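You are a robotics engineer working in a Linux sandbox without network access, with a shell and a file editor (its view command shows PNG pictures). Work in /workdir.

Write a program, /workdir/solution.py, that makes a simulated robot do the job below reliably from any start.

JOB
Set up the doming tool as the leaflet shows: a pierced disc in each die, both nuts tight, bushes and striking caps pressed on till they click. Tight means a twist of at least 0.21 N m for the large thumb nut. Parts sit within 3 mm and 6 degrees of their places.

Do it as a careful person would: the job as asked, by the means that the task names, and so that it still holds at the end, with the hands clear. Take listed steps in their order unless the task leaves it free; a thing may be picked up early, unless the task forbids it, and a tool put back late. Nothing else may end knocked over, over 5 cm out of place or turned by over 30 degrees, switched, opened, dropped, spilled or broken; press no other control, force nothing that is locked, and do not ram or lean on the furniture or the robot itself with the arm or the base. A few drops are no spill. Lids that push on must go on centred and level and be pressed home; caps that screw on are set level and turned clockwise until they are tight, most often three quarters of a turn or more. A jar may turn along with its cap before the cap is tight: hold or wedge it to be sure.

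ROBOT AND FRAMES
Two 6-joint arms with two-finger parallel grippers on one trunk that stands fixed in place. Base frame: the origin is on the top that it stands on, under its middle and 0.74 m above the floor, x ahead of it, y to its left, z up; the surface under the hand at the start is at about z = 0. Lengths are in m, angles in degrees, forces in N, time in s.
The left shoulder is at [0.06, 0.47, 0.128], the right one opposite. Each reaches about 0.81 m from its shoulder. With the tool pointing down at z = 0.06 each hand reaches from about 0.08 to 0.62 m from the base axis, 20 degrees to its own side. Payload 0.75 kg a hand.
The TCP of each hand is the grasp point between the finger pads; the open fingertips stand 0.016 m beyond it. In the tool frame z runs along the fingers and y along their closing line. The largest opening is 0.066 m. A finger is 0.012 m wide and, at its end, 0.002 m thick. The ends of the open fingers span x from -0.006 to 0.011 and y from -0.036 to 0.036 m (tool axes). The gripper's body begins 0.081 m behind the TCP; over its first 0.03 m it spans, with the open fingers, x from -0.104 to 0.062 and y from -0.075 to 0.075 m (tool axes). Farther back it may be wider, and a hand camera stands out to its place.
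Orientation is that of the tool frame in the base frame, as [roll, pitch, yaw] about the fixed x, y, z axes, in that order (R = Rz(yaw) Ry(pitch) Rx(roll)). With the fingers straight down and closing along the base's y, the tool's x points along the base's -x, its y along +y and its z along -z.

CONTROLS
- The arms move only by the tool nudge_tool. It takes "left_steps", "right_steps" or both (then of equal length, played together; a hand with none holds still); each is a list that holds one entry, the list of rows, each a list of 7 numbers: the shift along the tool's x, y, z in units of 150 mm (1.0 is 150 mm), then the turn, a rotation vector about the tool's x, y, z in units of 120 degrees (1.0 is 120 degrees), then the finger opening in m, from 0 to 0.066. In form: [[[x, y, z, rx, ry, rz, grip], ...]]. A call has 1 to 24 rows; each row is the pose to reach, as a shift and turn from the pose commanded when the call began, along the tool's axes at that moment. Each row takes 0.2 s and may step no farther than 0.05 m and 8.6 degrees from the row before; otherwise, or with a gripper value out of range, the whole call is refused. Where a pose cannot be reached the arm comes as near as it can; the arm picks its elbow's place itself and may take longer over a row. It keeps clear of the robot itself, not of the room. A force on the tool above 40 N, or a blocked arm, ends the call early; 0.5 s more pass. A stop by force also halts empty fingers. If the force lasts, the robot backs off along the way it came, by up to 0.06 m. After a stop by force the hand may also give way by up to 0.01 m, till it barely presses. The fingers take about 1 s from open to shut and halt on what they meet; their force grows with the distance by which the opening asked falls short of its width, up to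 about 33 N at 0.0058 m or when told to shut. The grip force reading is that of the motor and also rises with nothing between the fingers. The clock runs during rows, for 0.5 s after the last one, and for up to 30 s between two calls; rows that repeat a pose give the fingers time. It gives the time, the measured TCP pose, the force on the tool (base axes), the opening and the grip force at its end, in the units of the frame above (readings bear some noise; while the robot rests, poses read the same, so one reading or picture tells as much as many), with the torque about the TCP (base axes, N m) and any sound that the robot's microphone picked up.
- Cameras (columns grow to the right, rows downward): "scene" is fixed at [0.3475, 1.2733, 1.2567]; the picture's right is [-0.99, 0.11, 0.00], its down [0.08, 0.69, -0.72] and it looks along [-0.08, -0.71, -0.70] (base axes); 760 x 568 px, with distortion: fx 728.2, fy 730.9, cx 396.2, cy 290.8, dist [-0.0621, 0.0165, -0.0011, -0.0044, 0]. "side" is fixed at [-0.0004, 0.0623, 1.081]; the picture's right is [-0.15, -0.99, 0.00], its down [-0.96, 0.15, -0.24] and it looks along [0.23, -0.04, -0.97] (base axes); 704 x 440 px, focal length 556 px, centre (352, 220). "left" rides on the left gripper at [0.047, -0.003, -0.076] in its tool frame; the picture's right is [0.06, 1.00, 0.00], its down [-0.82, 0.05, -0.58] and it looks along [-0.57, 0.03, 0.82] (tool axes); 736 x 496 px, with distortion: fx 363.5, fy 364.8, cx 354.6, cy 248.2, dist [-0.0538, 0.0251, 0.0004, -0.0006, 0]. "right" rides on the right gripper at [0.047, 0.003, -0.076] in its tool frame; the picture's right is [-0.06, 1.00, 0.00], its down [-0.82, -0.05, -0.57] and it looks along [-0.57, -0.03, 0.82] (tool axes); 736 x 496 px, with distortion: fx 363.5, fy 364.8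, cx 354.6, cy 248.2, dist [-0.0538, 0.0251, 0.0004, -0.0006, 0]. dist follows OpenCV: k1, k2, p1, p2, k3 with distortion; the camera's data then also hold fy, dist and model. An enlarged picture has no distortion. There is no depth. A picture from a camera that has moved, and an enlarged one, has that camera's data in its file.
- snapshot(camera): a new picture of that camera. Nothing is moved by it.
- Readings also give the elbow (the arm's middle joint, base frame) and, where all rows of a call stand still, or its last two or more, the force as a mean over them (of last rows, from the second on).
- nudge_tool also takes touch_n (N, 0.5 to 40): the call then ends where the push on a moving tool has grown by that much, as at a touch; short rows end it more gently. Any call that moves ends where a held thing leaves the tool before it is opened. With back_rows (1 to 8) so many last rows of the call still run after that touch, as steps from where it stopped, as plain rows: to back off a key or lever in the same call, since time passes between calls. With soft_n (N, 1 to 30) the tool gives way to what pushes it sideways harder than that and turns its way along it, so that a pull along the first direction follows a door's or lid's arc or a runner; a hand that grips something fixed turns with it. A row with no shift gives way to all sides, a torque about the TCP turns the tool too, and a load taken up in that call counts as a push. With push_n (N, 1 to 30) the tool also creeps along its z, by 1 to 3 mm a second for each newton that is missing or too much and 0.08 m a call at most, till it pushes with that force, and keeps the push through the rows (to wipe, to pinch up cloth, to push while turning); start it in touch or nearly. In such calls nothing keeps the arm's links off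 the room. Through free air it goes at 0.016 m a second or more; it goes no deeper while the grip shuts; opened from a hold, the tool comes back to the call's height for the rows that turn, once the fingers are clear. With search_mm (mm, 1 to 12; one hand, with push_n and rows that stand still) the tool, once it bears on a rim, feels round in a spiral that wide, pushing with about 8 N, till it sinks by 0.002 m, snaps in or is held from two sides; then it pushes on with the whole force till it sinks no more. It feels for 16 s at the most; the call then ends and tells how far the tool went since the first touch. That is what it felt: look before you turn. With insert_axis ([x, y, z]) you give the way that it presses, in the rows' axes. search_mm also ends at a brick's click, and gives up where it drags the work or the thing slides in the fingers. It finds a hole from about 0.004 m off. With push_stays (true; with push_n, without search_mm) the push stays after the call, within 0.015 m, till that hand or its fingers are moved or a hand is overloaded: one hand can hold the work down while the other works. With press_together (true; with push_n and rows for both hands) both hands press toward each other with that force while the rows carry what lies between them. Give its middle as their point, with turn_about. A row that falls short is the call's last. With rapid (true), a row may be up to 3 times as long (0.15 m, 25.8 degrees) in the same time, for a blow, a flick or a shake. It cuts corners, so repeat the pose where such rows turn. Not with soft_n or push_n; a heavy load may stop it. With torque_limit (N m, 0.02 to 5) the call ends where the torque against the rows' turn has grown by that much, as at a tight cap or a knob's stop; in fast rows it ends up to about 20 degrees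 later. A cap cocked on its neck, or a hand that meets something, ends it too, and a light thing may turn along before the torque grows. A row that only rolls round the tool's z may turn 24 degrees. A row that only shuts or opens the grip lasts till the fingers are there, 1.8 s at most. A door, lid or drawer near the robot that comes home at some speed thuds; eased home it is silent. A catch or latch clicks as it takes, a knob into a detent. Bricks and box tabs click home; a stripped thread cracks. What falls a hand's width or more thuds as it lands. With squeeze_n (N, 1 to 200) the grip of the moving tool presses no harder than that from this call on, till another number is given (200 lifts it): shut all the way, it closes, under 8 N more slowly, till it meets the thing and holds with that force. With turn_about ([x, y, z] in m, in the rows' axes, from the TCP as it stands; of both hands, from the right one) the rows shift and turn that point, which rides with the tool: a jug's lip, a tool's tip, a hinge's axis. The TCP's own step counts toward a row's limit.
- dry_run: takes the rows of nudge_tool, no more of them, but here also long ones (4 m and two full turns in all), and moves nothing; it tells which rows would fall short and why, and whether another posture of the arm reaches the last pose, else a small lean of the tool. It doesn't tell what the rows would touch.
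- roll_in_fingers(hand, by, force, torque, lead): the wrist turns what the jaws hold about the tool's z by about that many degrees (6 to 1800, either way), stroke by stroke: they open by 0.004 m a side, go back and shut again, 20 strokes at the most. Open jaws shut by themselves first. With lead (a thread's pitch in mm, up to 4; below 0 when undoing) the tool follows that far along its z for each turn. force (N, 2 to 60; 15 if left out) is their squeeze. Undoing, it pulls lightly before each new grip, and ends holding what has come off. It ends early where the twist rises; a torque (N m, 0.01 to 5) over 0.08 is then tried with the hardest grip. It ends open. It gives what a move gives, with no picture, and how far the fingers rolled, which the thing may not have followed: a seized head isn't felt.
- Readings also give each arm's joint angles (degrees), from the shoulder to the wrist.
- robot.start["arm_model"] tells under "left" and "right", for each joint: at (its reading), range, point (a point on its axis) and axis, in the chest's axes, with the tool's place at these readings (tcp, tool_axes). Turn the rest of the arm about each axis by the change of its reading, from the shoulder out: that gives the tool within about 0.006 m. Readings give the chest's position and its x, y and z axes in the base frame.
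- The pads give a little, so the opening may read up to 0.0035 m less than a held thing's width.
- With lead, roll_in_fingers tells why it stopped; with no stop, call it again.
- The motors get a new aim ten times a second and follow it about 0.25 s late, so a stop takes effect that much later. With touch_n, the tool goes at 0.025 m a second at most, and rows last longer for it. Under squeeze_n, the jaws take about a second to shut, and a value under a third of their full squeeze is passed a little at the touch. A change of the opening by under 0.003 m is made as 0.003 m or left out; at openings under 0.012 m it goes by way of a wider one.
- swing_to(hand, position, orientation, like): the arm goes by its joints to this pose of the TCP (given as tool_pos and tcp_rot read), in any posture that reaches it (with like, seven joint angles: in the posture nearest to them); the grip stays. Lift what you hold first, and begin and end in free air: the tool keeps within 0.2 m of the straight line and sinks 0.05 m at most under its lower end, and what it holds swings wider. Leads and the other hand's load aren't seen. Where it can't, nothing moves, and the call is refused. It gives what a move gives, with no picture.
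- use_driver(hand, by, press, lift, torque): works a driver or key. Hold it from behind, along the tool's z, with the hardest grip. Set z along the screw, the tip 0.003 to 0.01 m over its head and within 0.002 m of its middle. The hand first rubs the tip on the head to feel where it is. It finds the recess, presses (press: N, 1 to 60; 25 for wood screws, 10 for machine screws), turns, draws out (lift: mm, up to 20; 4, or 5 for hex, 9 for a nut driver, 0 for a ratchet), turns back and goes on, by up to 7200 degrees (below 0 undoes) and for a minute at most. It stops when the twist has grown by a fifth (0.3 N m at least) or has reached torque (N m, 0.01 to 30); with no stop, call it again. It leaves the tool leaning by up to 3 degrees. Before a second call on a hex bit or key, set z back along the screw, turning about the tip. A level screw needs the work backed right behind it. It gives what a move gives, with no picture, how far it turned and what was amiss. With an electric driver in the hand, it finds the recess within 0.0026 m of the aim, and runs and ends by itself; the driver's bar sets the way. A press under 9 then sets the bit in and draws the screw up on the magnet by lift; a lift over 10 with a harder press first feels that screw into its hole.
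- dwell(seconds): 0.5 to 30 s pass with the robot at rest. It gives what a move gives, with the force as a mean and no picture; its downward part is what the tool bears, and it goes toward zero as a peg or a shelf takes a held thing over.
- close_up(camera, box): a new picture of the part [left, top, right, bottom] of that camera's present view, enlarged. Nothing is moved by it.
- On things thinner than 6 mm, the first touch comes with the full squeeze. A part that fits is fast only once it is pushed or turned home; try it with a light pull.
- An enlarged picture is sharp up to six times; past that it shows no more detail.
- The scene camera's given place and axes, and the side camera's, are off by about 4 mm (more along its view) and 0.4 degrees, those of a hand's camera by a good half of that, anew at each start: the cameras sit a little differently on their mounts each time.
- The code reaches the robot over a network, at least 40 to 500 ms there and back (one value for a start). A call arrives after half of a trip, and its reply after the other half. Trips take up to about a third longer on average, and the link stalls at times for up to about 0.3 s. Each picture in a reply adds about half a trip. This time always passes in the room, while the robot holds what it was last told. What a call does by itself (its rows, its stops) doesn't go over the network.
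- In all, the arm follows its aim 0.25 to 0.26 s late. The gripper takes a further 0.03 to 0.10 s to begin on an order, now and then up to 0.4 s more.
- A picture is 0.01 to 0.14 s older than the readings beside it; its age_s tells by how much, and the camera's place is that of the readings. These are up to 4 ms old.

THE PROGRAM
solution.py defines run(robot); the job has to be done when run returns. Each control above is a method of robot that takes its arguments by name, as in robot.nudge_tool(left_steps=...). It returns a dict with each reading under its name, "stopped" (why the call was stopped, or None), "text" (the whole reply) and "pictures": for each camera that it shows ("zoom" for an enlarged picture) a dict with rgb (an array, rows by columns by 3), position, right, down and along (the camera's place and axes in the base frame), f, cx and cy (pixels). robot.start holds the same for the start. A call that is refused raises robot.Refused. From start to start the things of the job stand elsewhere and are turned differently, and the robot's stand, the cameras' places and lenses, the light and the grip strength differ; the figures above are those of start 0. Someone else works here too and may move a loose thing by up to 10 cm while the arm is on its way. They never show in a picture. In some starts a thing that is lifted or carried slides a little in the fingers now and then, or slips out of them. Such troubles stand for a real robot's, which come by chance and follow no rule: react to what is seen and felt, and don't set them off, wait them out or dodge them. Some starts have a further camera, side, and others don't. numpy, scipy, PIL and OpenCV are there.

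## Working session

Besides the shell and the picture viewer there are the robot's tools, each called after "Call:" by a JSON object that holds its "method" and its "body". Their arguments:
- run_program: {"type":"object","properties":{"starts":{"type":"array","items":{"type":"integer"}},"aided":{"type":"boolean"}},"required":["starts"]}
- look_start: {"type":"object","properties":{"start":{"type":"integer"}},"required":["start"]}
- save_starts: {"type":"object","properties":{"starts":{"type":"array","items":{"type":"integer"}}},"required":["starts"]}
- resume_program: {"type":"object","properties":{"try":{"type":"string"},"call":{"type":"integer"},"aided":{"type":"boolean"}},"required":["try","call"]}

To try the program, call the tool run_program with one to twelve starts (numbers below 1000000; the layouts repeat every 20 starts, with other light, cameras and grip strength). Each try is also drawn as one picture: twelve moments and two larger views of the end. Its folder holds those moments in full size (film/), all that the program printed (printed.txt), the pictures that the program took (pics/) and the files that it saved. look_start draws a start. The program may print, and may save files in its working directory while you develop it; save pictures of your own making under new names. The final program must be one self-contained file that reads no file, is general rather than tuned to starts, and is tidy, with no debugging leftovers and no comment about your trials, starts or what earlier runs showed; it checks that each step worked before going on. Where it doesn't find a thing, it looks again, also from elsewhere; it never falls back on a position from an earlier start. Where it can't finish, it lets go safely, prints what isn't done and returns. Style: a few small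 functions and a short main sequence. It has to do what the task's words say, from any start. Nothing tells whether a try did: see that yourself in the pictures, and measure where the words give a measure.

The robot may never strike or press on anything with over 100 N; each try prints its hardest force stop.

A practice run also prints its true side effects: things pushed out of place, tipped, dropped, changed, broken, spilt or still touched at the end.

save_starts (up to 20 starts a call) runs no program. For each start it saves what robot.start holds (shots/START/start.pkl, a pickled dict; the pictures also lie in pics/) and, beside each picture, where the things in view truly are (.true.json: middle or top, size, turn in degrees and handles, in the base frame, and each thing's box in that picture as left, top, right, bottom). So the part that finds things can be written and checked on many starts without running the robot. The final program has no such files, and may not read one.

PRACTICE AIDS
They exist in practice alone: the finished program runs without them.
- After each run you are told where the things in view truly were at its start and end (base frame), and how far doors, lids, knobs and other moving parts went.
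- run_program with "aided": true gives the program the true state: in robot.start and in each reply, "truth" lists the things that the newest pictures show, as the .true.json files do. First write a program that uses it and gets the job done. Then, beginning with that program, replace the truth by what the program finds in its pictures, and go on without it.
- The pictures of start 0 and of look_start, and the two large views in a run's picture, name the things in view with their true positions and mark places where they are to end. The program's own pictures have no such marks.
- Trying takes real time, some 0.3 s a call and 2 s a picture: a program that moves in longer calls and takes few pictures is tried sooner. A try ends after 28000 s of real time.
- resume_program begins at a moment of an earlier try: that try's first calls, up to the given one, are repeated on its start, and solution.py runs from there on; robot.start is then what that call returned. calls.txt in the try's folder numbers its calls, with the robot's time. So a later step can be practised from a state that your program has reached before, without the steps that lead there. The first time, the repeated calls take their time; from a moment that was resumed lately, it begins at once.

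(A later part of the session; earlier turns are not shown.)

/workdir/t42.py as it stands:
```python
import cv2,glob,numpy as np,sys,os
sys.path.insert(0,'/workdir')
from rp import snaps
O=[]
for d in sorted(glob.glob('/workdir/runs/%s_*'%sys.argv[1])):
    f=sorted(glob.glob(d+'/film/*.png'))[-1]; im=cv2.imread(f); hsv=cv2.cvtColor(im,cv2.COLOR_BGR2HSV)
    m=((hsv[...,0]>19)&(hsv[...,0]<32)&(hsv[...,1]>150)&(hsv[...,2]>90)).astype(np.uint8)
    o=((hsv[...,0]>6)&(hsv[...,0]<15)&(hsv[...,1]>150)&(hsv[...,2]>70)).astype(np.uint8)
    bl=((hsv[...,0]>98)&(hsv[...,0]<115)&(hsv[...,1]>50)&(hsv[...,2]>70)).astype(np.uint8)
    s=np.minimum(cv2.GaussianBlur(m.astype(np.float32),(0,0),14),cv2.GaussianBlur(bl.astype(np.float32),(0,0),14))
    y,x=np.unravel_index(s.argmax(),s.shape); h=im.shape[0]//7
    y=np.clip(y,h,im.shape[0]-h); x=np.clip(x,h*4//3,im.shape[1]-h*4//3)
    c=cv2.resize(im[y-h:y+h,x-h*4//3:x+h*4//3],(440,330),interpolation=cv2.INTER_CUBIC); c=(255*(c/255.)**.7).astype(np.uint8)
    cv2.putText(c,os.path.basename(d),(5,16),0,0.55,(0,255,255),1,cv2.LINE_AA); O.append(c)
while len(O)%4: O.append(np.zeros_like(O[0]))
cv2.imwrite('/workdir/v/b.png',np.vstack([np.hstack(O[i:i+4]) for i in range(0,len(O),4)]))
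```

Call:
{"method": "run_program", "body": {"starts": [240,241,242,243,244,245,246,247,248,249,250,251]}}

```text
start 240: the program ran to its end; ended at 1445 s after 850 calls; force stops 0; side effects: none; picture: runs/058_start240/film.png
truly, at the start (base frame, m): die bolster middle [0.328, -0.014, 0.046], turned -89.0 degrees; guide plate middle [0.333, -0.365, 0.026], turned -5.0 degrees; cup die middle [0.43, 0.332, 0.024], turned -90.0 degrees; pierced disc middle [0.35, 0.355, 0.024], turned -90.0 degrees; post sleeve middle [0.355, 0.178, 0.03], turned 39.0 degrees; thick washer middle [0.285, 0.365, 0.021], turned -90.0 degrees; doming punch middle [0.409, -0.11, 0.018], turned 175.0 degrees; cup die middle [0.43, 0.228, 0.024], turned -90.0 degrees; pierced disc middle [0.35, 0.28, 0.024], turned -90.0 degrees; post sleeve middle [0.257, 0.184, 0.03], turned 41.0 degrees; thick washer middle [0.285, 0.25, 0.021], turned -90.0 degrees; doming punch middle [0.429, -0.288, 0.044], turned -95.0 degrees; large thumb nut middle [0.243, 0.325, 0.017], turned -90.0 degrees; guide bush middle [0.334, -0.2, 0.02], turned -140.0 degrees; striking cap middle [0.234, -0.18, 0.019], turned 144.0 degrees; large thumb nut middle [0.404, 0.151, 0.008], turned 11.0 degrees
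truly, at the end (base frame, m): die bolster middle [0.328, -0.014, 0.046], turned -89.0 degrees; guide plate middle [0.328, -0.013, 0.065], turned 91.0 degrees; cup die middle [0.329, -0.05, 0.033], turned -105.0 degrees; pierced disc middle [0.329, -0.05, 0.046], turned -118.0 degrees; post sleeve middle [0.331, -0.112, 0.039], turned 53.0 degrees; thick washer middle [0.33, -0.111, 0.072], turned 78.0 degrees; doming punch middle [0.329, -0.049, 0.082], turned 132.0 degrees; cup die middle [0.328, 0.022, 0.033], turned -119.0 degrees; pierced disc middle [0.327, 0.023, 0.046], turned -117.0 degrees; post sleeve middle [0.327, 0.084, 0.039], turned 39.0 degrees; thick washer middle [0.326, 0.085, 0.072], turned -108.0 degrees; doming punch middle [0.328, 0.023, 0.082], turned -64.0 degrees; large thumb nut middle [0.327, 0.084, 0.081], turned 118.0 degrees; guide bush middle [0.329, -0.049, 0.071], turned -140.0 degrees; striking cap middle [0.329, -0.049, 0.118], turned 131.0 degrees; large thumb nut middle [0.33, -0.112, 0.081], turned 53.0 degrees
nut: stopped in row 1 (left hand): the held thing left the tool; the commanded pose is now the measured one

start 241: the program ran to its end; ended at 1279 s after 761 calls; force stops 0; side effects: none; picture: runs/058_start241/film.png
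truly, at the start (base frame, m): die bolster middle [0.322, -0.09, 0.046], turned -94.0 degrees; guide plate middle [0.345, -0.455, 0.026], turned 0.0 degrees; cup die middle [0.43, 0.232, 0.024], turned -90.0 degrees; pierced disc middle [0.35, 0.255, 0.024], turned -90.0 degrees; post sleeve middle [0.193, 0.031, 0.011], turned -179.0 degrees; thick washer middle [0.285, 0.265, 0.021], turned -90.0 degrees; doming punch middle [0.433, -0.285, 0.044], turned -90.0 degrees; cup die middle [0.415, 0.08, 0.024], turned 81.0 degrees; pierced disc middle [0.35, 0.18, 0.024], turned -90.0 degrees; post sleeve middle [0.232, 0.273, 0.03], turned 19.0 degrees; thick washer middle [0.285, 0.15, 0.021], turned -90.0 degrees; doming punch middle [0.433, -0.37, 0.044], turned -90.0 degrees; large thumb nut middle [0.243, 0.225, 0.017], turned -90.0 degrees; guide bush middle [0.314, -0.251, 0.02], turned 0.0 degrees; striking cap middle [0.219, -0.251, 0.016], turned -40.0 degrees; large thumb nut middle [0.236, 0.181, 0.017], turned -173.0 degrees
truly, at the end (base frame, m): die bolster middle [0.322, -0.09, 0.046], turned -94.0 degrees; guide plate middle [0.322, -0.09, 0.065], turned 86.0 degrees; cup die middle [0.32, -0.126, 0.033], turned -76.0 degrees; pierced disc middle [0.325, -0.055, 0.046], turned -123.0 degrees; post sleeve middle [0.316, -0.188, 0.039], turned -94.0 degrees; thick washer middle [0.328, 0.008, 0.072], turned -112.0 degrees; doming punch middle [0.325, -0.054, 0.082], turned -78.0 degrees; cup die middle [0.325, -0.055, 0.033], turned 62.0 degrees; pierced disc middle [0.32, -0.125, 0.046], turned 93.0 degrees; post sleeve middle [0.328, 0.007, 0.039], turned -5.0 degrees; thick washer middle [0.315, -0.189, 0.072], turned -90.0 degrees; doming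 punch middle [0.32, -0.126, 0.082], turned -63.0 degrees; large thumb nut middle [0.315, -0.188, 0.081], turned 164.0 degrees; guide bush middle [0.319, -0.126, 0.071], turned -18.0 degrees; striking cap middle [0.32, -0.126, 0.118], turned -120.0 degrees; large thumb nut middle [0.329, 0.008, 0.081], turned -165.0 degrees

start 242: the program ran to its end; ended at 1150 s after 779 calls; force stops 0; side effects: none; picture: runs/058_start242/film.png
truly, at the start (base frame, m): die bolster middle [0.274, -0.098, 0.046], turned 40.0 degrees; guide plate middle [0.33, -0.446, 0.026], turned -5.0 degrees; cup die middle [0.423, 0.229, 0.024], turned -87.0 degrees; pierced disc middle [0.342, 0.247, 0.024], turned -87.0 degrees; post sleeve middle [0.281, 0.186, 0.03], turned 84.0 degrees; thick washer middle [0.276, 0.253, 0.021], turned -87.0 degrees; doming punch middle [0.431, -0.284, 0.044], turned -95.0 degrees; cup die middle [0.436, 0.11, 0.024], turned -123.0 degrees; pierced disc middle [0.346, 0.172, 0.024], turned -87.0 degrees; post sleeve middle [0.308, 0.087, 0.03], turned -120.0 degrees; thick washer middle [0.283, 0.138, 0.021], turned -87.0 degrees; doming punch middle [0.424, -0.368, 0.044], turned -95.0 degrees; large thumb nut middle [0.237, 0.211, 0.017], turned -87.0 degrees; guide bush middle [0.344, -0.276, 0.02], turned -95.0 degrees; striking cap middle [0.259, -0.269, 0.019], turned -95.0 degrees; large thumb nut middle [0.226, 0.106, 0.017], turned -54.0 degrees
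truly, at the end (base frame, m): die bolster middle [0.274, -0.098, 0.046], turned 40.0 degrees; guide plate middle [0.274, -0.097, 0.065], turned 40.0 degrees; cup die middle [0.303, -0.075, 0.033], turned 72.0 degrees; pierced disc middle [0.302, -0.075, 0.046], turned -92.0 degrees; post sleeve middle [0.199, -0.161, 0.039], turned 123.0 degrees; thick washer middle [0.35, -0.035, 0.072], turned -109.0 degrees; doming punch middle [0.302, -0.074, 0.082], turned -70.0 degrees; cup die middle [0.247, -0.121, 0.033], turned -156.0 degrees; pierced disc middle [0.246, -0.121, 0.046], turned -137.0 degrees; post sleeve middle [0.35, -0.034, 0.039], turned -150.0 degrees; thick washer middle [0.198, -0.16, 0.072], turned -92.0 degrees; doming punch middle [0.246, -0.12, 0.082], turned -42.0 degrees; large thumb nut middle [0.35, -0.035, 0.081], turned -157.0 degrees; guide bush middle [0.302, -0.074, 0.071], turned -66.0 degrees; striking cap middle [0.246, -0.12, 0.118], turned -72.0 degrees; guide bush middle [0.246, -0.12, 0.071], turned -41.0 degrees

start 243: the program ran to its end; ended at 3020 s after 1422 calls; force stops 0; side effects: none; picture: runs/058_start243/film.png
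truly, at the start (base frame, m): die bolster middle [0.239, -0.123, 0.046], turned -161.0 degrees; guide plate middle [0.295, -0.505, 0.026], turned 0.0 degrees; cup die middle [0.379, 0.201, 0.024], turned -10.0 degrees; pierced disc middle [0.297, 0.206, 0.024], turned -90.0 degrees; post sleeve middle [0.336, -0.016, 0.011], turned -179.0 degrees; thick washer middle [0.232, 0.215, 0.021], turned -90.0 degrees; doming punch middle [0.383, -0.335, 0.044], turned -90.0 degrees; cup die middle [0.381, 0.111, 0.024], turned 150.0 degrees; pierced disc middle [0.297, 0.131, 0.024], turned -90.0 degrees; post sleeve middle [0.179, 0.025, 0.03], turned 170.0 degrees; thick washer middle [0.233, 0.1, 0.021], turned -90.0 degrees; doming punch middle [0.383, -0.42, 0.044], turned -90.0 degrees; large thumb nut middle [0.19, 0.175, 0.017], turned -90.0 degrees; guide bush middle [0.25, -0.291, 0.018], turned 51.0 degrees; striking cap middle [0.164, -0.345, 0.017], turned -147.0 degrees; large thumb nut middle [0.185, 0.132, 0.017], turned 95.0 degrees
truly, at the end (base frame, m): die bolster middle [0.239, -0.123, 0.046], turned -161.0 degrees; guide plate middle [0.238, -0.123, 0.065], turned 19.0 degrees; cup die middle [0.272, -0.112, 0.033], turned 9.0 degrees; pierced disc middle [0.205, -0.136, 0.046], turned -84.0 degrees; post sleeve middle [0.146, -0.155, 0.039], turned -52.0 degrees; thick washer middle [0.147, -0.163, 0.081], turned 132.0 degrees; doming punch middle [0.383, -0.335, 0.044], turned -90.0 degrees; cup die middle [0.204, -0.135, 0.033], turned 92.0 degrees; pierced disc middle [0.272, -0.112, 0.046], turned -102.0 degrees; post sleeve middle [0.331, -0.092, 0.039], turned 144.0 degrees; thick washer middle [0.331, -0.091, 0.072], turned -113.0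 degrees; doming punch middle [0.383, -0.42, 0.044], turned -90.0 degrees; large thumb nut middle [0.19, 0.175, 0.017], turned -90.0 degrees; guide bush middle [0.25, -0.291, 0.018], turned 51.0 degrees; striking cap middle [0.164, -0.345, 0.017], turned -147.0 degrees; large thumb nut middle [0.185, 0.132, 0.017], turned 95.0 degrees
washer: it doesn't sit in its seat
washer: no part was found that the fingers can take
washer: no part was found that the fingers can take
washer: no part was found that the fingers can take
washer: no part was found that the fingers can take
washer: no part was found that the fingers can take
washer: no part was found that the fingers can take
washer: no part was found that the fingers can take
washer: no part was found that the fingers can take
washer: no part was found that the fingers can take
washer: no part was found that the fingers can take
washer: no part was found that the fingers can take
Stopped: gave up on a washer. Not done: washer, nut, nut, bush, bush, punch, punch, cap, cap

start 244: the program ran to its end; ended at 2935 s after 2232 calls; force stops 0; side effects: none; picture: runs/058_start244/film.png
truly, at the start (base frame, m): die bolster middle [0.282, -0.135, 0.046], turned -166.0 degrees; guide plate middle [0.345, -0.505, 0.026], turned 0.0 degrees; cup die middle [0.434, 0.207, 0.024], turned 88.0 degrees; pierced disc middle [0.349, 0.204, 0.024], turned -93.0 degrees; post sleeve middle [0.356, 0.043, 0.03], turned -161.0 degrees; thick washer middle [0.285, 0.218, 0.021], turned -93.0 degrees; doming punch middle [0.44, -0.242, 0.018], turned -1.0 degrees; cup die middle [0.422, 0.073, 0.024], turned -93.0 degrees; pierced disc middle [0.345, 0.129, 0.024], turned -93.0 degrees; post sleeve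 middle [0.22, 0.115, 0.03], turned -104.0 degrees; thick washer middle [0.278, 0.103, 0.021], turned -93.0 degrees; doming punch middle [0.408, -0.385, 0.044], turned 175.0 degrees; large thumb nut middle [0.271, 0.171, 0.017], turned 80.0 degrees; guide bush middle [0.327, -0.314, 0.02], turned -144.0 degrees; striking cap middle [0.26, -0.335, 0.019], turned -90.0 degrees; large thumb nut middle [0.224, 0.041, 0.017], turned -23.0 degrees
truly, at the end (base frame, m): die bolster middle [0.282, -0.135, 0.046], turned -166.0 degrees; guide plate middle [0.282, -0.134, 0.065], turned 14.0 degrees; cup die middle [0.318, -0.126, 0.033], turned -92.0 degrees; pierced disc middle [0.247, -0.144, 0.046], turned -111.0 degrees; post sleeve middle [0.377, -0.112, 0.039], turned 170.0 degrees; thick washer middle [0.187, -0.158, 0.072], turned 101.0 degrees; doming punch middle [0.248, -0.143, 0.082], turned -42.0 degrees; cup die middle [0.247, -0.144, 0.033], turned -94.0 degrees; pierced disc middle [0.318, -0.126, 0.046], turned 100.0 degrees; post sleeve middle [0.187, -0.158, 0.039], turned -120.0 degrees; thick washer middle [0.378, -0.112, 0.072], turned 86.0 degrees; doming punch middle [0.316, -0.125, 0.082], turned -142.0 degrees; large thumb nut middle [0.187, -0.158, 0.081], turned -107.0 degrees; guide bush middle [0.317, -0.126, 0.071], turned -115.0 degrees; striking cap middle [0.316, -0.125, 0.118], turned -62.0 degrees; large thumb nut middle [0.377, -0.112, 0.081], turned -124.0 degrees
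bush: stopped in row 5 (right hand): the held thing left the tool; the commanded pose is now the measured one
cap: it doesn't go in
cap: it doesn't go in
cap: it doesn't go in
cap: it doesn't go in
cap: it doesn't go in
cap: it doesn't go in
cap: it doesn't go in
cap: it doesn't go in
cap: it doesn't go in
cap: it doesn't go in
cap: it doesn't go in
Stopped: gave up on a cap. Not done: cap

start 245: the program ran to its end; ended at 1484 s after 865 calls; force stops 0; side effects: none; picture: runs/058_start245/film.png
truly, at the start (base frame, m): die bolster middle [0.229, 0.028, 0.046], turned 7.0 degrees; guide plate middle [0.28, -0.317, 0.026], turned -1.0 degrees; cup die middle [0.38, 0.382, 0.024], turned -90.0 degrees; pierced disc middle [0.3, 0.405, 0.024], turned -90.0 degrees; post sleeve middle [0.3, 0.252, 0.03], turned -90.0 degrees; thick washer middle [0.235, 0.415, 0.021], turned -90.0 degrees; doming punch middle [0.379, -0.081, 0.035], turned -111.0 degrees; cup die middle [0.38, 0.278, 0.024], turned -90.0 degrees; pierced disc middle [0.3, 0.33, 0.024], turned -90.0 degrees; post sleeve middle [0.31, 0.201, 0.021], turned 47.0 degrees; thick washer middle [0.235, 0.3, 0.021], turned -90.0 degrees; doming punch middle [0.37, -0.234, 0.044], turned -91.0 degrees; large thumb nut middle [0.199, 0.231, 0.017], turned -4.0 degrees; guide bush middle [0.313, -0.16, 0.02], turned -178.0 degrees; striking cap middle [0.208, -0.166, 0.019], turned -148.0 degrees; large thumb nut middle [0.221, 0.341, 0.017], turned -94.0 degrees
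truly, at the end (base frame, m): die bolster middle [0.229, 0.028, 0.046], turned 7.0 degrees; guide plate middle [0.228, 0.029, 0.065], turned 7.0 degrees; cup die middle [0.194, 0.024, 0.033], turned -103.0 degrees; pierced disc middle [0.193, 0.024, 0.046], turned -161.0 degrees; post sleeve middle [0.326, 0.041, 0.039], turned -91.0 degrees; thick washer middle [0.132, 0.017, 0.072], turned -127.0 degrees; doming punch middle [0.264, 0.033, 0.082], turned -13.0 degrees; cup die middle [0.265, 0.032, 0.033], turned -98.0 degrees; pierced disc middle [0.264, 0.032, 0.046], turned -98.0 degrees; post sleeve middle [0.132, 0.017, 0.039], turned 53.0 degrees; thick washer middle [0.326, 0.04, 0.072], turned -100.0 degrees; doming punch middle [0.192, 0.024, 0.082], turned -54.0 degrees; large thumb nut middle [0.132, 0.017, 0.081], turned 134.0 degrees; guide bush middle [0.193, 0.024, 0.071], turned -169.0 degrees; striking cap middle [0.264, 0.033, 0.118], turned -141.0 degrees; large thumb nut middle [0.326, 0.04, 0.081], turned -113.0 degrees
disc: stopped in row 5 (left hand): the held thing left the tool; the commanded pose is now the measured one
nut: stopped in row 6 (left hand): the held thing left the tool; the commanded pose is now the measured one
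bush: it isn't where it should be

start 246: the program ran to its end; ended at 1391 s after 842 calls; force stops 0; side effects: none; picture: runs/058_start246/film.png
truly, at the start (base frame, m): die bolster middle [0.293, -0.103, 0.046], turned 154.0 degrees; guide plate middle [0.324, -0.444, 0.026], turned -3.0 degrees; cup die middle [0.427, 0.264, 0.024], turned 10.0 degrees; pierced disc middle [0.35, 0.255, 0.024], turned -90.0 degrees; post sleeve middle [0.211, 0.04, 0.011], turned -179.0 degrees; thick washer middle [0.285, 0.265, 0.021], turned -90.0 degrees; doming punch middle [0.422, -0.279, 0.044], turned -93.0 degrees; cup die middle [0.43, 0.128, 0.024], turned -90.0 degrees; pierced disc middle [0.35, 0.18, 0.024], turned -90.0 degrees; post sleeve middle [0.222, 0.174, 0.03], turned -148.0 degrees; thick washer middle [0.285, 0.15, 0.021], turned -90.0 degrees; doming punch middle [0.417, -0.364, 0.044], turned -93.0 degrees; large thumb nut middle [0.272, 0.194, 0.017], turned -113.0 degrees; guide bush middle [0.343, -0.266, 0.02], turned -44.0 degrees; striking cap middle [0.24, -0.25, 0.019], turned 73.0 degrees; large thumb nut middle [0.307, 0.089, 0.017], turned -101.0 degrees
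truly, at the end (base frame, m): die bolster middle [0.293, -0.103, 0.046], turned 154.0 degrees; guide plate middle [0.293, -0.103, 0.065], turned -26.0 degrees; cup die middle [0.325, -0.118, 0.033], turned -1.0 degrees; post sleeve middle [0.381, -0.147, 0.039], turned 153.0 degrees; thick washer middle [0.205, -0.061, 0.072], turned -58.0 degrees; doming punch middle [0.325, -0.118, 0.082], turned -74.0 degrees; cup die middle [0.261, -0.088, 0.033], turned -86.0 degrees; pierced disc middle [0.261, -0.088, 0.046], turned -116.0 degrees; post sleeve middle [0.205, -0.06, 0.039], turned -161.0 degrees; thick washer middle [0.381, -0.147, 0.072], turned 93.0 degrees; doming punch middle [0.26, -0.087, 0.082], turned -45.0 degrees; large thumb nut middle [0.381, -0.146, 0.081], turned 149.0 degrees; guide bush middle [0.26, -0.087, 0.071], turned -41.0 degrees; striking cap middle [0.325, -0.118, 0.118], turned 76.0 degrees; large thumb nut middle [0.205, -0.06, 0.081], turned -126.0 degrees; guide bush middle [0.325, -0.118, 0.071], turned 91.0 degrees
plate: it doesn't sit in its seat

start 247: the program ran to its end; ended at 1189 s after 743 calls; force stops 0; side effects: none; picture: runs/058_start247/film.png
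truly, at the start (base frame, m): die bolster middle [0.288, -0.039, 0.046], turned -91.0 degrees; guide plate middle [0.345, -0.405, 0.026], turned 0.0 degrees; cup die middle [0.423, 0.322, 0.024], turned -141.0 degrees; pierced disc middle [0.35, 0.305, 0.024], turned -90.0 degrees; post sleeve middle [0.224, 0.223, 0.03], turned -153.0 degrees; thick washer middle [0.285, 0.315, 0.021], turned -90.0 degrees; doming punch middle [0.425, -0.134, 0.018], turned 3.0 degrees; cup die middle [0.435, 0.143, 0.024], turned 56.0 degrees; pierced disc middle [0.35, 0.23, 0.024], turned -90.0 degrees; post sleeve middle [0.298, 0.099, 0.02], turned -36.0 degrees; thick washer middle [0.285, 0.2, 0.021], turned -90.0 degrees; doming punch middle [0.433, -0.32, 0.044], turned -90.0 degrees; large thumb nut middle [0.243, 0.275, 0.017], turned -90.0 degrees; guide bush middle [0.348, -0.217, 0.02], turned 77.0 degrees; striking cap middle [0.263, -0.205, 0.019], turned 167.0 degrees; large thumb nut middle [0.228, 0.327, 0.017], turned 58.0 degrees
truly, at the end (base frame, m): die bolster middle [0.288, -0.039, 0.046], turned -91.0 degrees; guide plate middle [0.287, -0.039, 0.065], turned 89.0 degrees; cup die middle [0.288, -0.003, 0.033], turned 174.0 degrees; pierced disc middle [0.289, -0.003, 0.046], turned -119.0 degrees; post sleeve middle [0.289, 0.059, 0.039], turned -151.0 degrees; thick washer middle [0.29, 0.059, 0.072], turned -117.0 degrees; doming punch middle [0.287, -0.075, 0.082], turned -25.0 degrees; cup die middle [0.286, -0.076, 0.033], turned 39.0 degrees; pierced disc middle [0.287, -0.075, 0.046], turned -106.0 degrees; post sleeve middle [0.285, -0.137, 0.039], turned 41.0 degrees; thick washer middle [0.285, -0.138, 0.072], turned -77.0 degrees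; doming punch middle [0.288, -0.003, 0.082], turned -62.0 degrees; large thumb nut middle [0.285, -0.137, 0.081], turned 177.0 degrees; guide bush middle [0.288, -0.003, 0.071], turned 91.0 degrees; striking cap middle [0.287, -0.075, 0.118], turned 165.0 degrees; large thumb nut middle [0.29, 0.059, 0.081], turned 21.0 degrees

start 248: the program ran to its end; ended at 1277 s after 758 calls; force stops 0; side effects: none; picture: runs/058_start248/film.png
truly, at the start (base frame, m): die bolster middle [0.322, -0.038, 0.046], turned -13.0 degrees; guide plate middle [0.345, -0.405, 0.026], turned 0.0 degrees; cup die middle [0.437, 0.258, 0.024], turned -40.0 degrees; pierced disc middle [0.35, 0.305, 0.024], turned -90.0 degrees; post sleeve middle [0.289, 0.124, 0.03], turned 135.0 degrees; thick washer middle [0.285, 0.315, 0.021], turned -90.0 degrees; doming punch middle [0.432, -0.143, 0.018], turned -177.0 degrees; cup die middle [0.43, 0.178, 0.024], turned -90.0 degrees; pierced disc middle [0.35, 0.23, 0.024], turned -90.0 degrees; post sleeve middle [0.278, 0.275, 0.03], turned -109.0 degrees; thick washer middle [0.285, 0.2, 0.021], turned -90.0 degrees; doming punch middle [0.433, -0.32, 0.044], turned -90.0 degrees; large thumb nut middle [0.224, 0.147, 0.017], turned -52.0 degrees; guide bush middle [0.345, -0.185, 0.016], turned -93.0 degrees; striking cap middle [0.246, -0.242, 0.019], turned -25.0 degrees; large thumb nut middle [0.372, 0.108, 0.009], turned 15.0 degrees
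truly, at the end (base frame, m): die bolster middle [0.322, -0.038, 0.046], turned -13.0 degrees; guide plate middle [0.322, -0.038, 0.065], turned -13.0 degrees; cup die middle [0.357, -0.046, 0.033], turned -37.0 degrees; pierced disc middle [0.357, -0.046, 0.046], turned -115.0 degrees; post sleeve middle [0.417, -0.061, 0.039], turned 74.0 degrees; thick washer middle [0.226, -0.015, 0.072], turned -132.0 degrees; doming punch middle [0.357, -0.046, 0.082], turned 152.0 degrees; cup die middle [0.287, -0.029, 0.033], turned -104.0 degrees; pierced disc middle [0.286, -0.029, 0.046], turned -73.0 degrees; post sleeve middle [0.227, -0.015, 0.039], turned -118.0 degrees; thick washer middle [0.417, -0.06, 0.072], turned 51.0 degrees; doming punch middle [0.287, -0.029, 0.082], turned -43.0 degrees; large thumb nut middle [0.227, -0.015, 0.081], turned -90.0 degrees; guide bush middle [0.357, -0.046, 0.071], turned -133.0 degrees; striking cap middle [0.287, -0.029, 0.12], turned 4.0 degrees; large thumb nut middle [0.417, -0.061, 0.081], turned -97.0 degrees
cap: it isn't where it should be

start 249: the program ran to its end; ended at 1140 s after 745 calls; force stops 0; side effects: none; picture: runs/058_start249/film.png
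truly, at the start (base frame, m): die bolster middle [0.24, 0.047, 0.046], turned 34.0 degrees; guide plate middle [0.274, -0.305, 0.026], turned -7.0 degrees; cup die middle [0.38, 0.382, 0.024], turned -90.0 degrees; pierced disc middle [0.3, 0.405, 0.024], turned -90.0 degrees; post sleeve middle [0.149, 0.203, 0.011], turned -43.0 degrees; thick washer middle [0.235, 0.415, 0.021], turned -90.0 degrees; doming punch middle [0.381, -0.146, 0.044], turned -97.0 degrees; cup die middle [0.38, 0.278, 0.024], turned -90.0 degrees; pierced disc middle [0.3, 0.33, 0.024], turned -90.0 degrees; post sleeve middle [0.382, 0.204, 0.021], turned 37.0 degrees; thick washer middle [0.235, 0.3, 0.021], turned -90.0 degrees; doming punch middle [0.371, -0.231, 0.044], turned -97.0 degrees; large thumb nut middle [0.204, 0.351, 0.017], turned 143.0 degrees; guide bush middle [0.303, -0.107, 0.02], turned 2.0 degrees; striking cap middle [0.198, -0.117, 0.019], turned 94.0 degrees; large thumb nut middle [0.281, 0.277, 0.017], turned -91.0 degrees
truly, at the end (base frame, m): die bolster middle [0.24, 0.047, 0.046], turned 34.0 degrees; guide plate middle [0.239, 0.046, 0.065], turned 34.0 degrees; cup die middle [0.21, 0.027, 0.033], turned -163.0 degrees; pierced disc middle [0.21, 0.027, 0.046], turned -177.0 degrees; post sleeve middle [0.158, -0.008, 0.039], turned -74.0 degrees; thick washer middle [0.159, -0.008, 0.072], turned -162.0 degrees; doming punch middle [0.269, 0.066, 0.082], turned -77.0 degrees; cup die middle [0.269, 0.067, 0.033], turned -160.0 degrees; pierced disc middle [0.269, 0.067, 0.046], turned -114.0 degrees; post sleeve middle [0.321, 0.102, 0.039], turned 73.0 degrees; thick washer middle [0.321, 0.101, 0.072], turned -104.0 degrees; doming punch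 middle [0.209, 0.027, 0.082], turned -62.0 degrees; large thumb nut middle [0.321, 0.101, 0.081], turned 134.0 degrees; guide bush middle [0.269, 0.067, 0.071], turned 36.0 degrees; striking cap middle [0.269, 0.066, 0.118], turned 114.0 degrees; large thumb nut middle [0.158, -0.008, 0.081], turned -153.0 degrees
sleeve: it isn't where it should be

start 250: the program ran to its end; ended at 1119 s after 750 calls; force stops 0; side effects: none; picture: runs/058_start250/film.png
truly, at the start (base frame, m): die bolster middle [0.3, -0.14, 0.046], turned -90.0 degrees; guide plate middle [0.345, -0.505, 0.026], turned 0.0 degrees; cup die middle [0.433, 0.154, 0.024], turned 95.0 degrees; pierced disc middle [0.35, 0.205, 0.024], turned -90.0 degrees; post sleeve middle [0.287, 0.143, 0.03], turned -177.0 degrees; thick washer middle [0.285, 0.215, 0.021], turned -90.0 degrees; doming punch middle [0.433, -0.335, 0.044], turned -90.0 degrees; cup die middle [0.421, 0.038, 0.024], turned 153.0 degrees; pierced disc middle [0.35, 0.13, 0.024], turned -90.0 degrees; post sleeve middle [0.262, 0.029, 0.03], turned 156.0 degrees; thick washer middle [0.285, 0.1, 0.021], turned -90.0 degrees; doming punch middle [0.433, -0.42, 0.044], turned -90.0 degrees; large thumb nut middle [0.224, 0.201, 0.017], turned -5.0 degrees; guide bush middle [0.312, -0.349, 0.02], turned -13.0 degrees; striking cap middle [0.221, -0.286, 0.015], turned -150.0 degrees; large thumb nut middle [0.243, 0.08, 0.017], turned -90.0 degrees
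truly, at the end (base frame, m): die bolster middle [0.3, -0.14, 0.046], turned -90.0 degrees; guide plate middle [0.3, -0.14, 0.065], turned 90.0 degrees; cup die middle [0.301, -0.176, 0.033], turned 34.0 degrees; pierced disc middle [0.3, -0.176, 0.046], turned 33.0 degrees; post sleeve middle [0.3, -0.238, 0.039], turned -29.0 degrees; thick washer middle [0.3, -0.042, 0.072], turned -106.0 degrees; doming punch middle [0.3, -0.176, 0.082], turned -61.0 degrees; cup die middle [0.3, -0.103, 0.033], turned 138.0 degrees; pierced disc middle [0.299, -0.103, 0.046], turned -120.0 degrees; post sleeve middle [0.3, -0.041, 0.039], turned 144.0 degrees; thick washer middle [0.301, -0.238, 0.072], turned 95.0 degrees; doming punch middle [0.3, -0.103, 0.082], turned -44.0 degrees; large thumb nut middle [0.3, -0.238, 0.081], turned -50.0 degrees; guide bush middle [0.3, -0.176, 0.071], turned 1.0 degrees; striking cap middle [0.3, -0.176, 0.118], turned -165.0 degrees; large thumb nut middle [0.3, -0.042, 0.081], turned -130.0 degrees

start 251: the program ran to its end; ended at 1292 s after 736 calls; force stops 0; side effects: none; picture: runs/058_start251/film.png
truly, at the start (base frame, m): die bolster middle [0.27, -0.089, 0.046], turned -100.0 degrees; guide plate middle [0.345, -0.455, 0.026], turned 0.0 degrees; cup die middle [0.425, 0.283, 0.024], turned 52.0 degrees; pierced disc middle [0.35, 0.255, 0.024], turned -90.0 degrees; post sleeve middle [0.41, 0.043, 0.011], turned 173.0 degrees; thick washer middle [0.285, 0.265, 0.021], turned -90.0 degrees; doming punch middle [0.443, -0.191, 0.018], turned 0.0 degrees; cup die middle [0.43, 0.128, 0.024], turned -90.0 degrees; pierced disc middle [0.35, 0.18, 0.024], turned -90.0 degrees; post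 sleeve middle [0.288, 0.071, 0.03], turned -115.0 degrees; thick washer middle [0.285, 0.15, 0.021], turned -90.0 degrees; doming punch middle [0.433, -0.37, 0.044], turned -90.0 degrees; large thumb nut middle [0.235, 0.248, 0.017], turned -59.0 degrees; guide bush middle [0.345, -0.285, 0.02], turned -90.0 degrees; striking cap middle [0.239, -0.307, 0.019], turned 62.0 degrees; large thumb nut middle [0.243, 0.13, 0.017], turned -90.0 degrees
truly, at the end (base frame, m): die bolster middle [0.27, -0.089, 0.046], turned -100.0 degrees; guide plate middle [0.27, -0.088, 0.065], turned 80.0 degrees; cup die middle [0.276, -0.053, 0.033], turned 116.0 degrees; pierced disc middle [0.276, -0.053, 0.046], turned -115.0 degrees; post sleeve middle [0.252, -0.185, 0.039], turned -74.0 degrees; thick washer middle [0.288, 0.008, 0.072], turned -117.0 degrees; doming punch middle [0.264, -0.124, 0.082], turned -43.0 degrees; cup die middle [0.264, -0.123, 0.033], turned -85.0 degrees; pierced disc middle [0.263, -0.124, 0.046], turned -101.0 degrees; post sleeve middle [0.287, 0.008, 0.039], turned -124.0 degrees; thick washer middle [0.252, -0.185, 0.072], turned -72.0 degrees; doming punch middle [0.277, -0.053, 0.082], turned -40.0 degrees; large thumb nut middle [0.252, -0.185, 0.081], turned -75.0 degrees; guide bush middle [0.264, -0.124, 0.071], turned -56.0 degrees; striking cap middle [0.264, -0.124, 0.118], turned 95.0 degrees; large thumb nut middle [0.287, 0.008, 0.081], turned -106.0 degrees
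```

```bash
cd /workdir; cmp solution.py runs/058_start251/solution.py && echo same; python3 t42.py 058
```

```text
same
```

View /workdir/v/b.png

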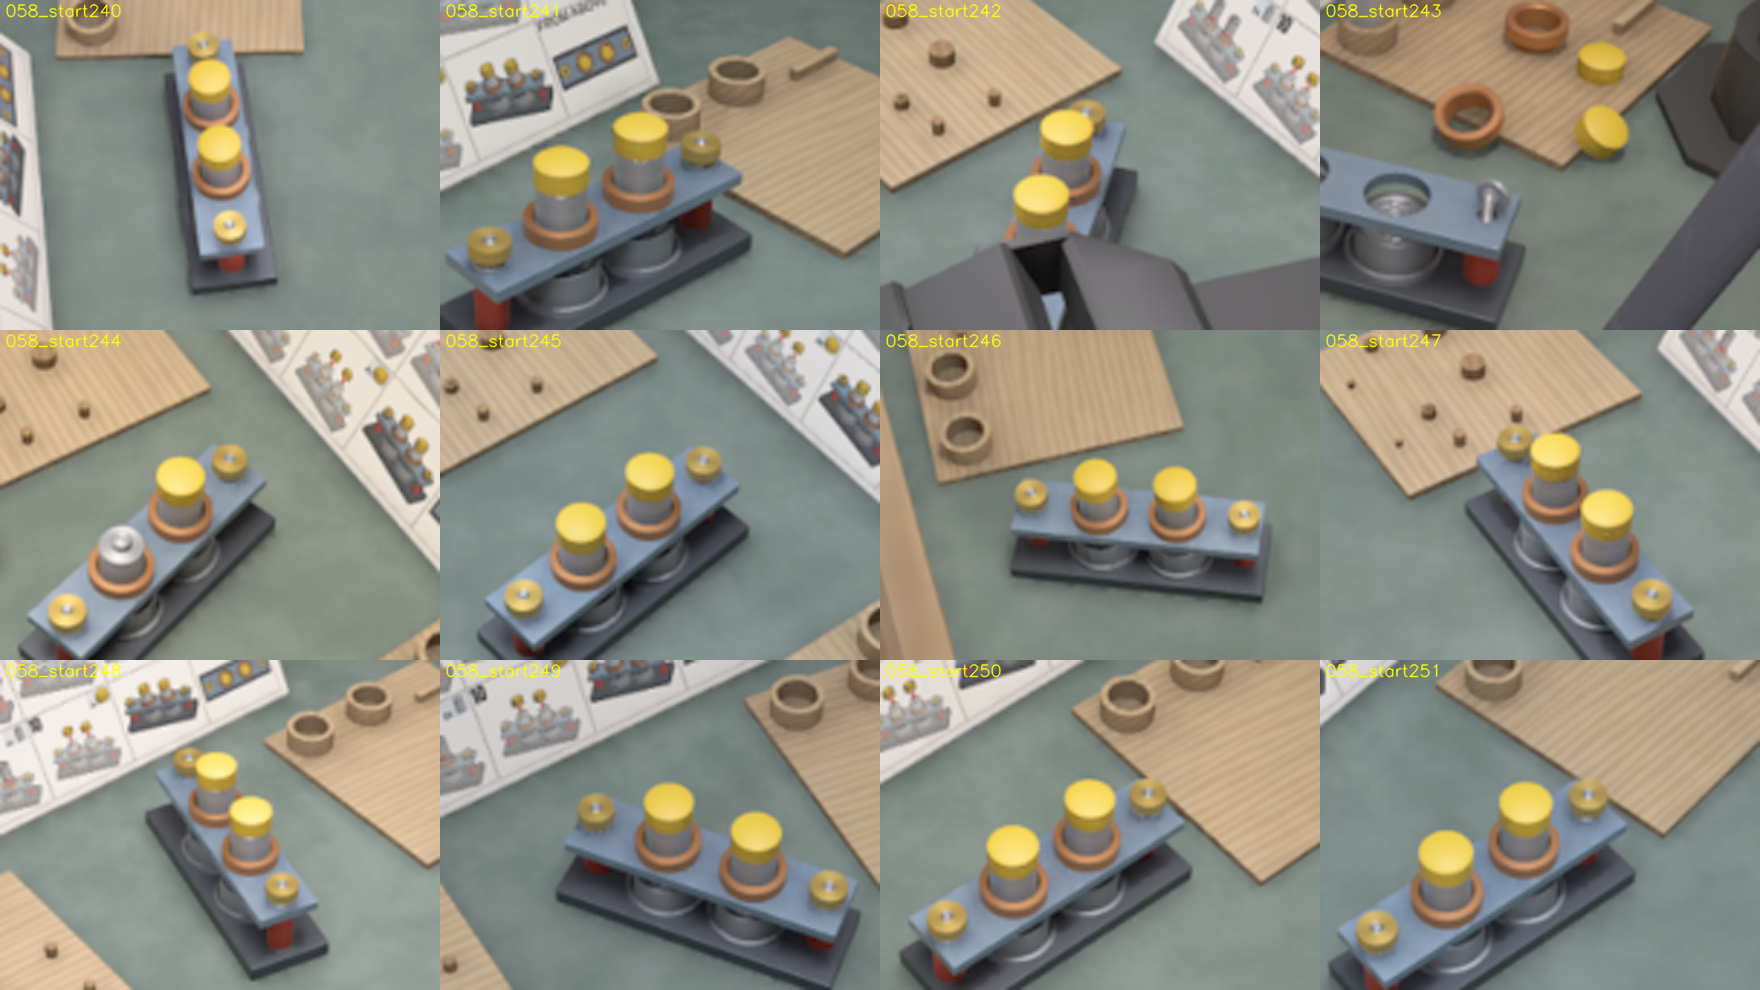

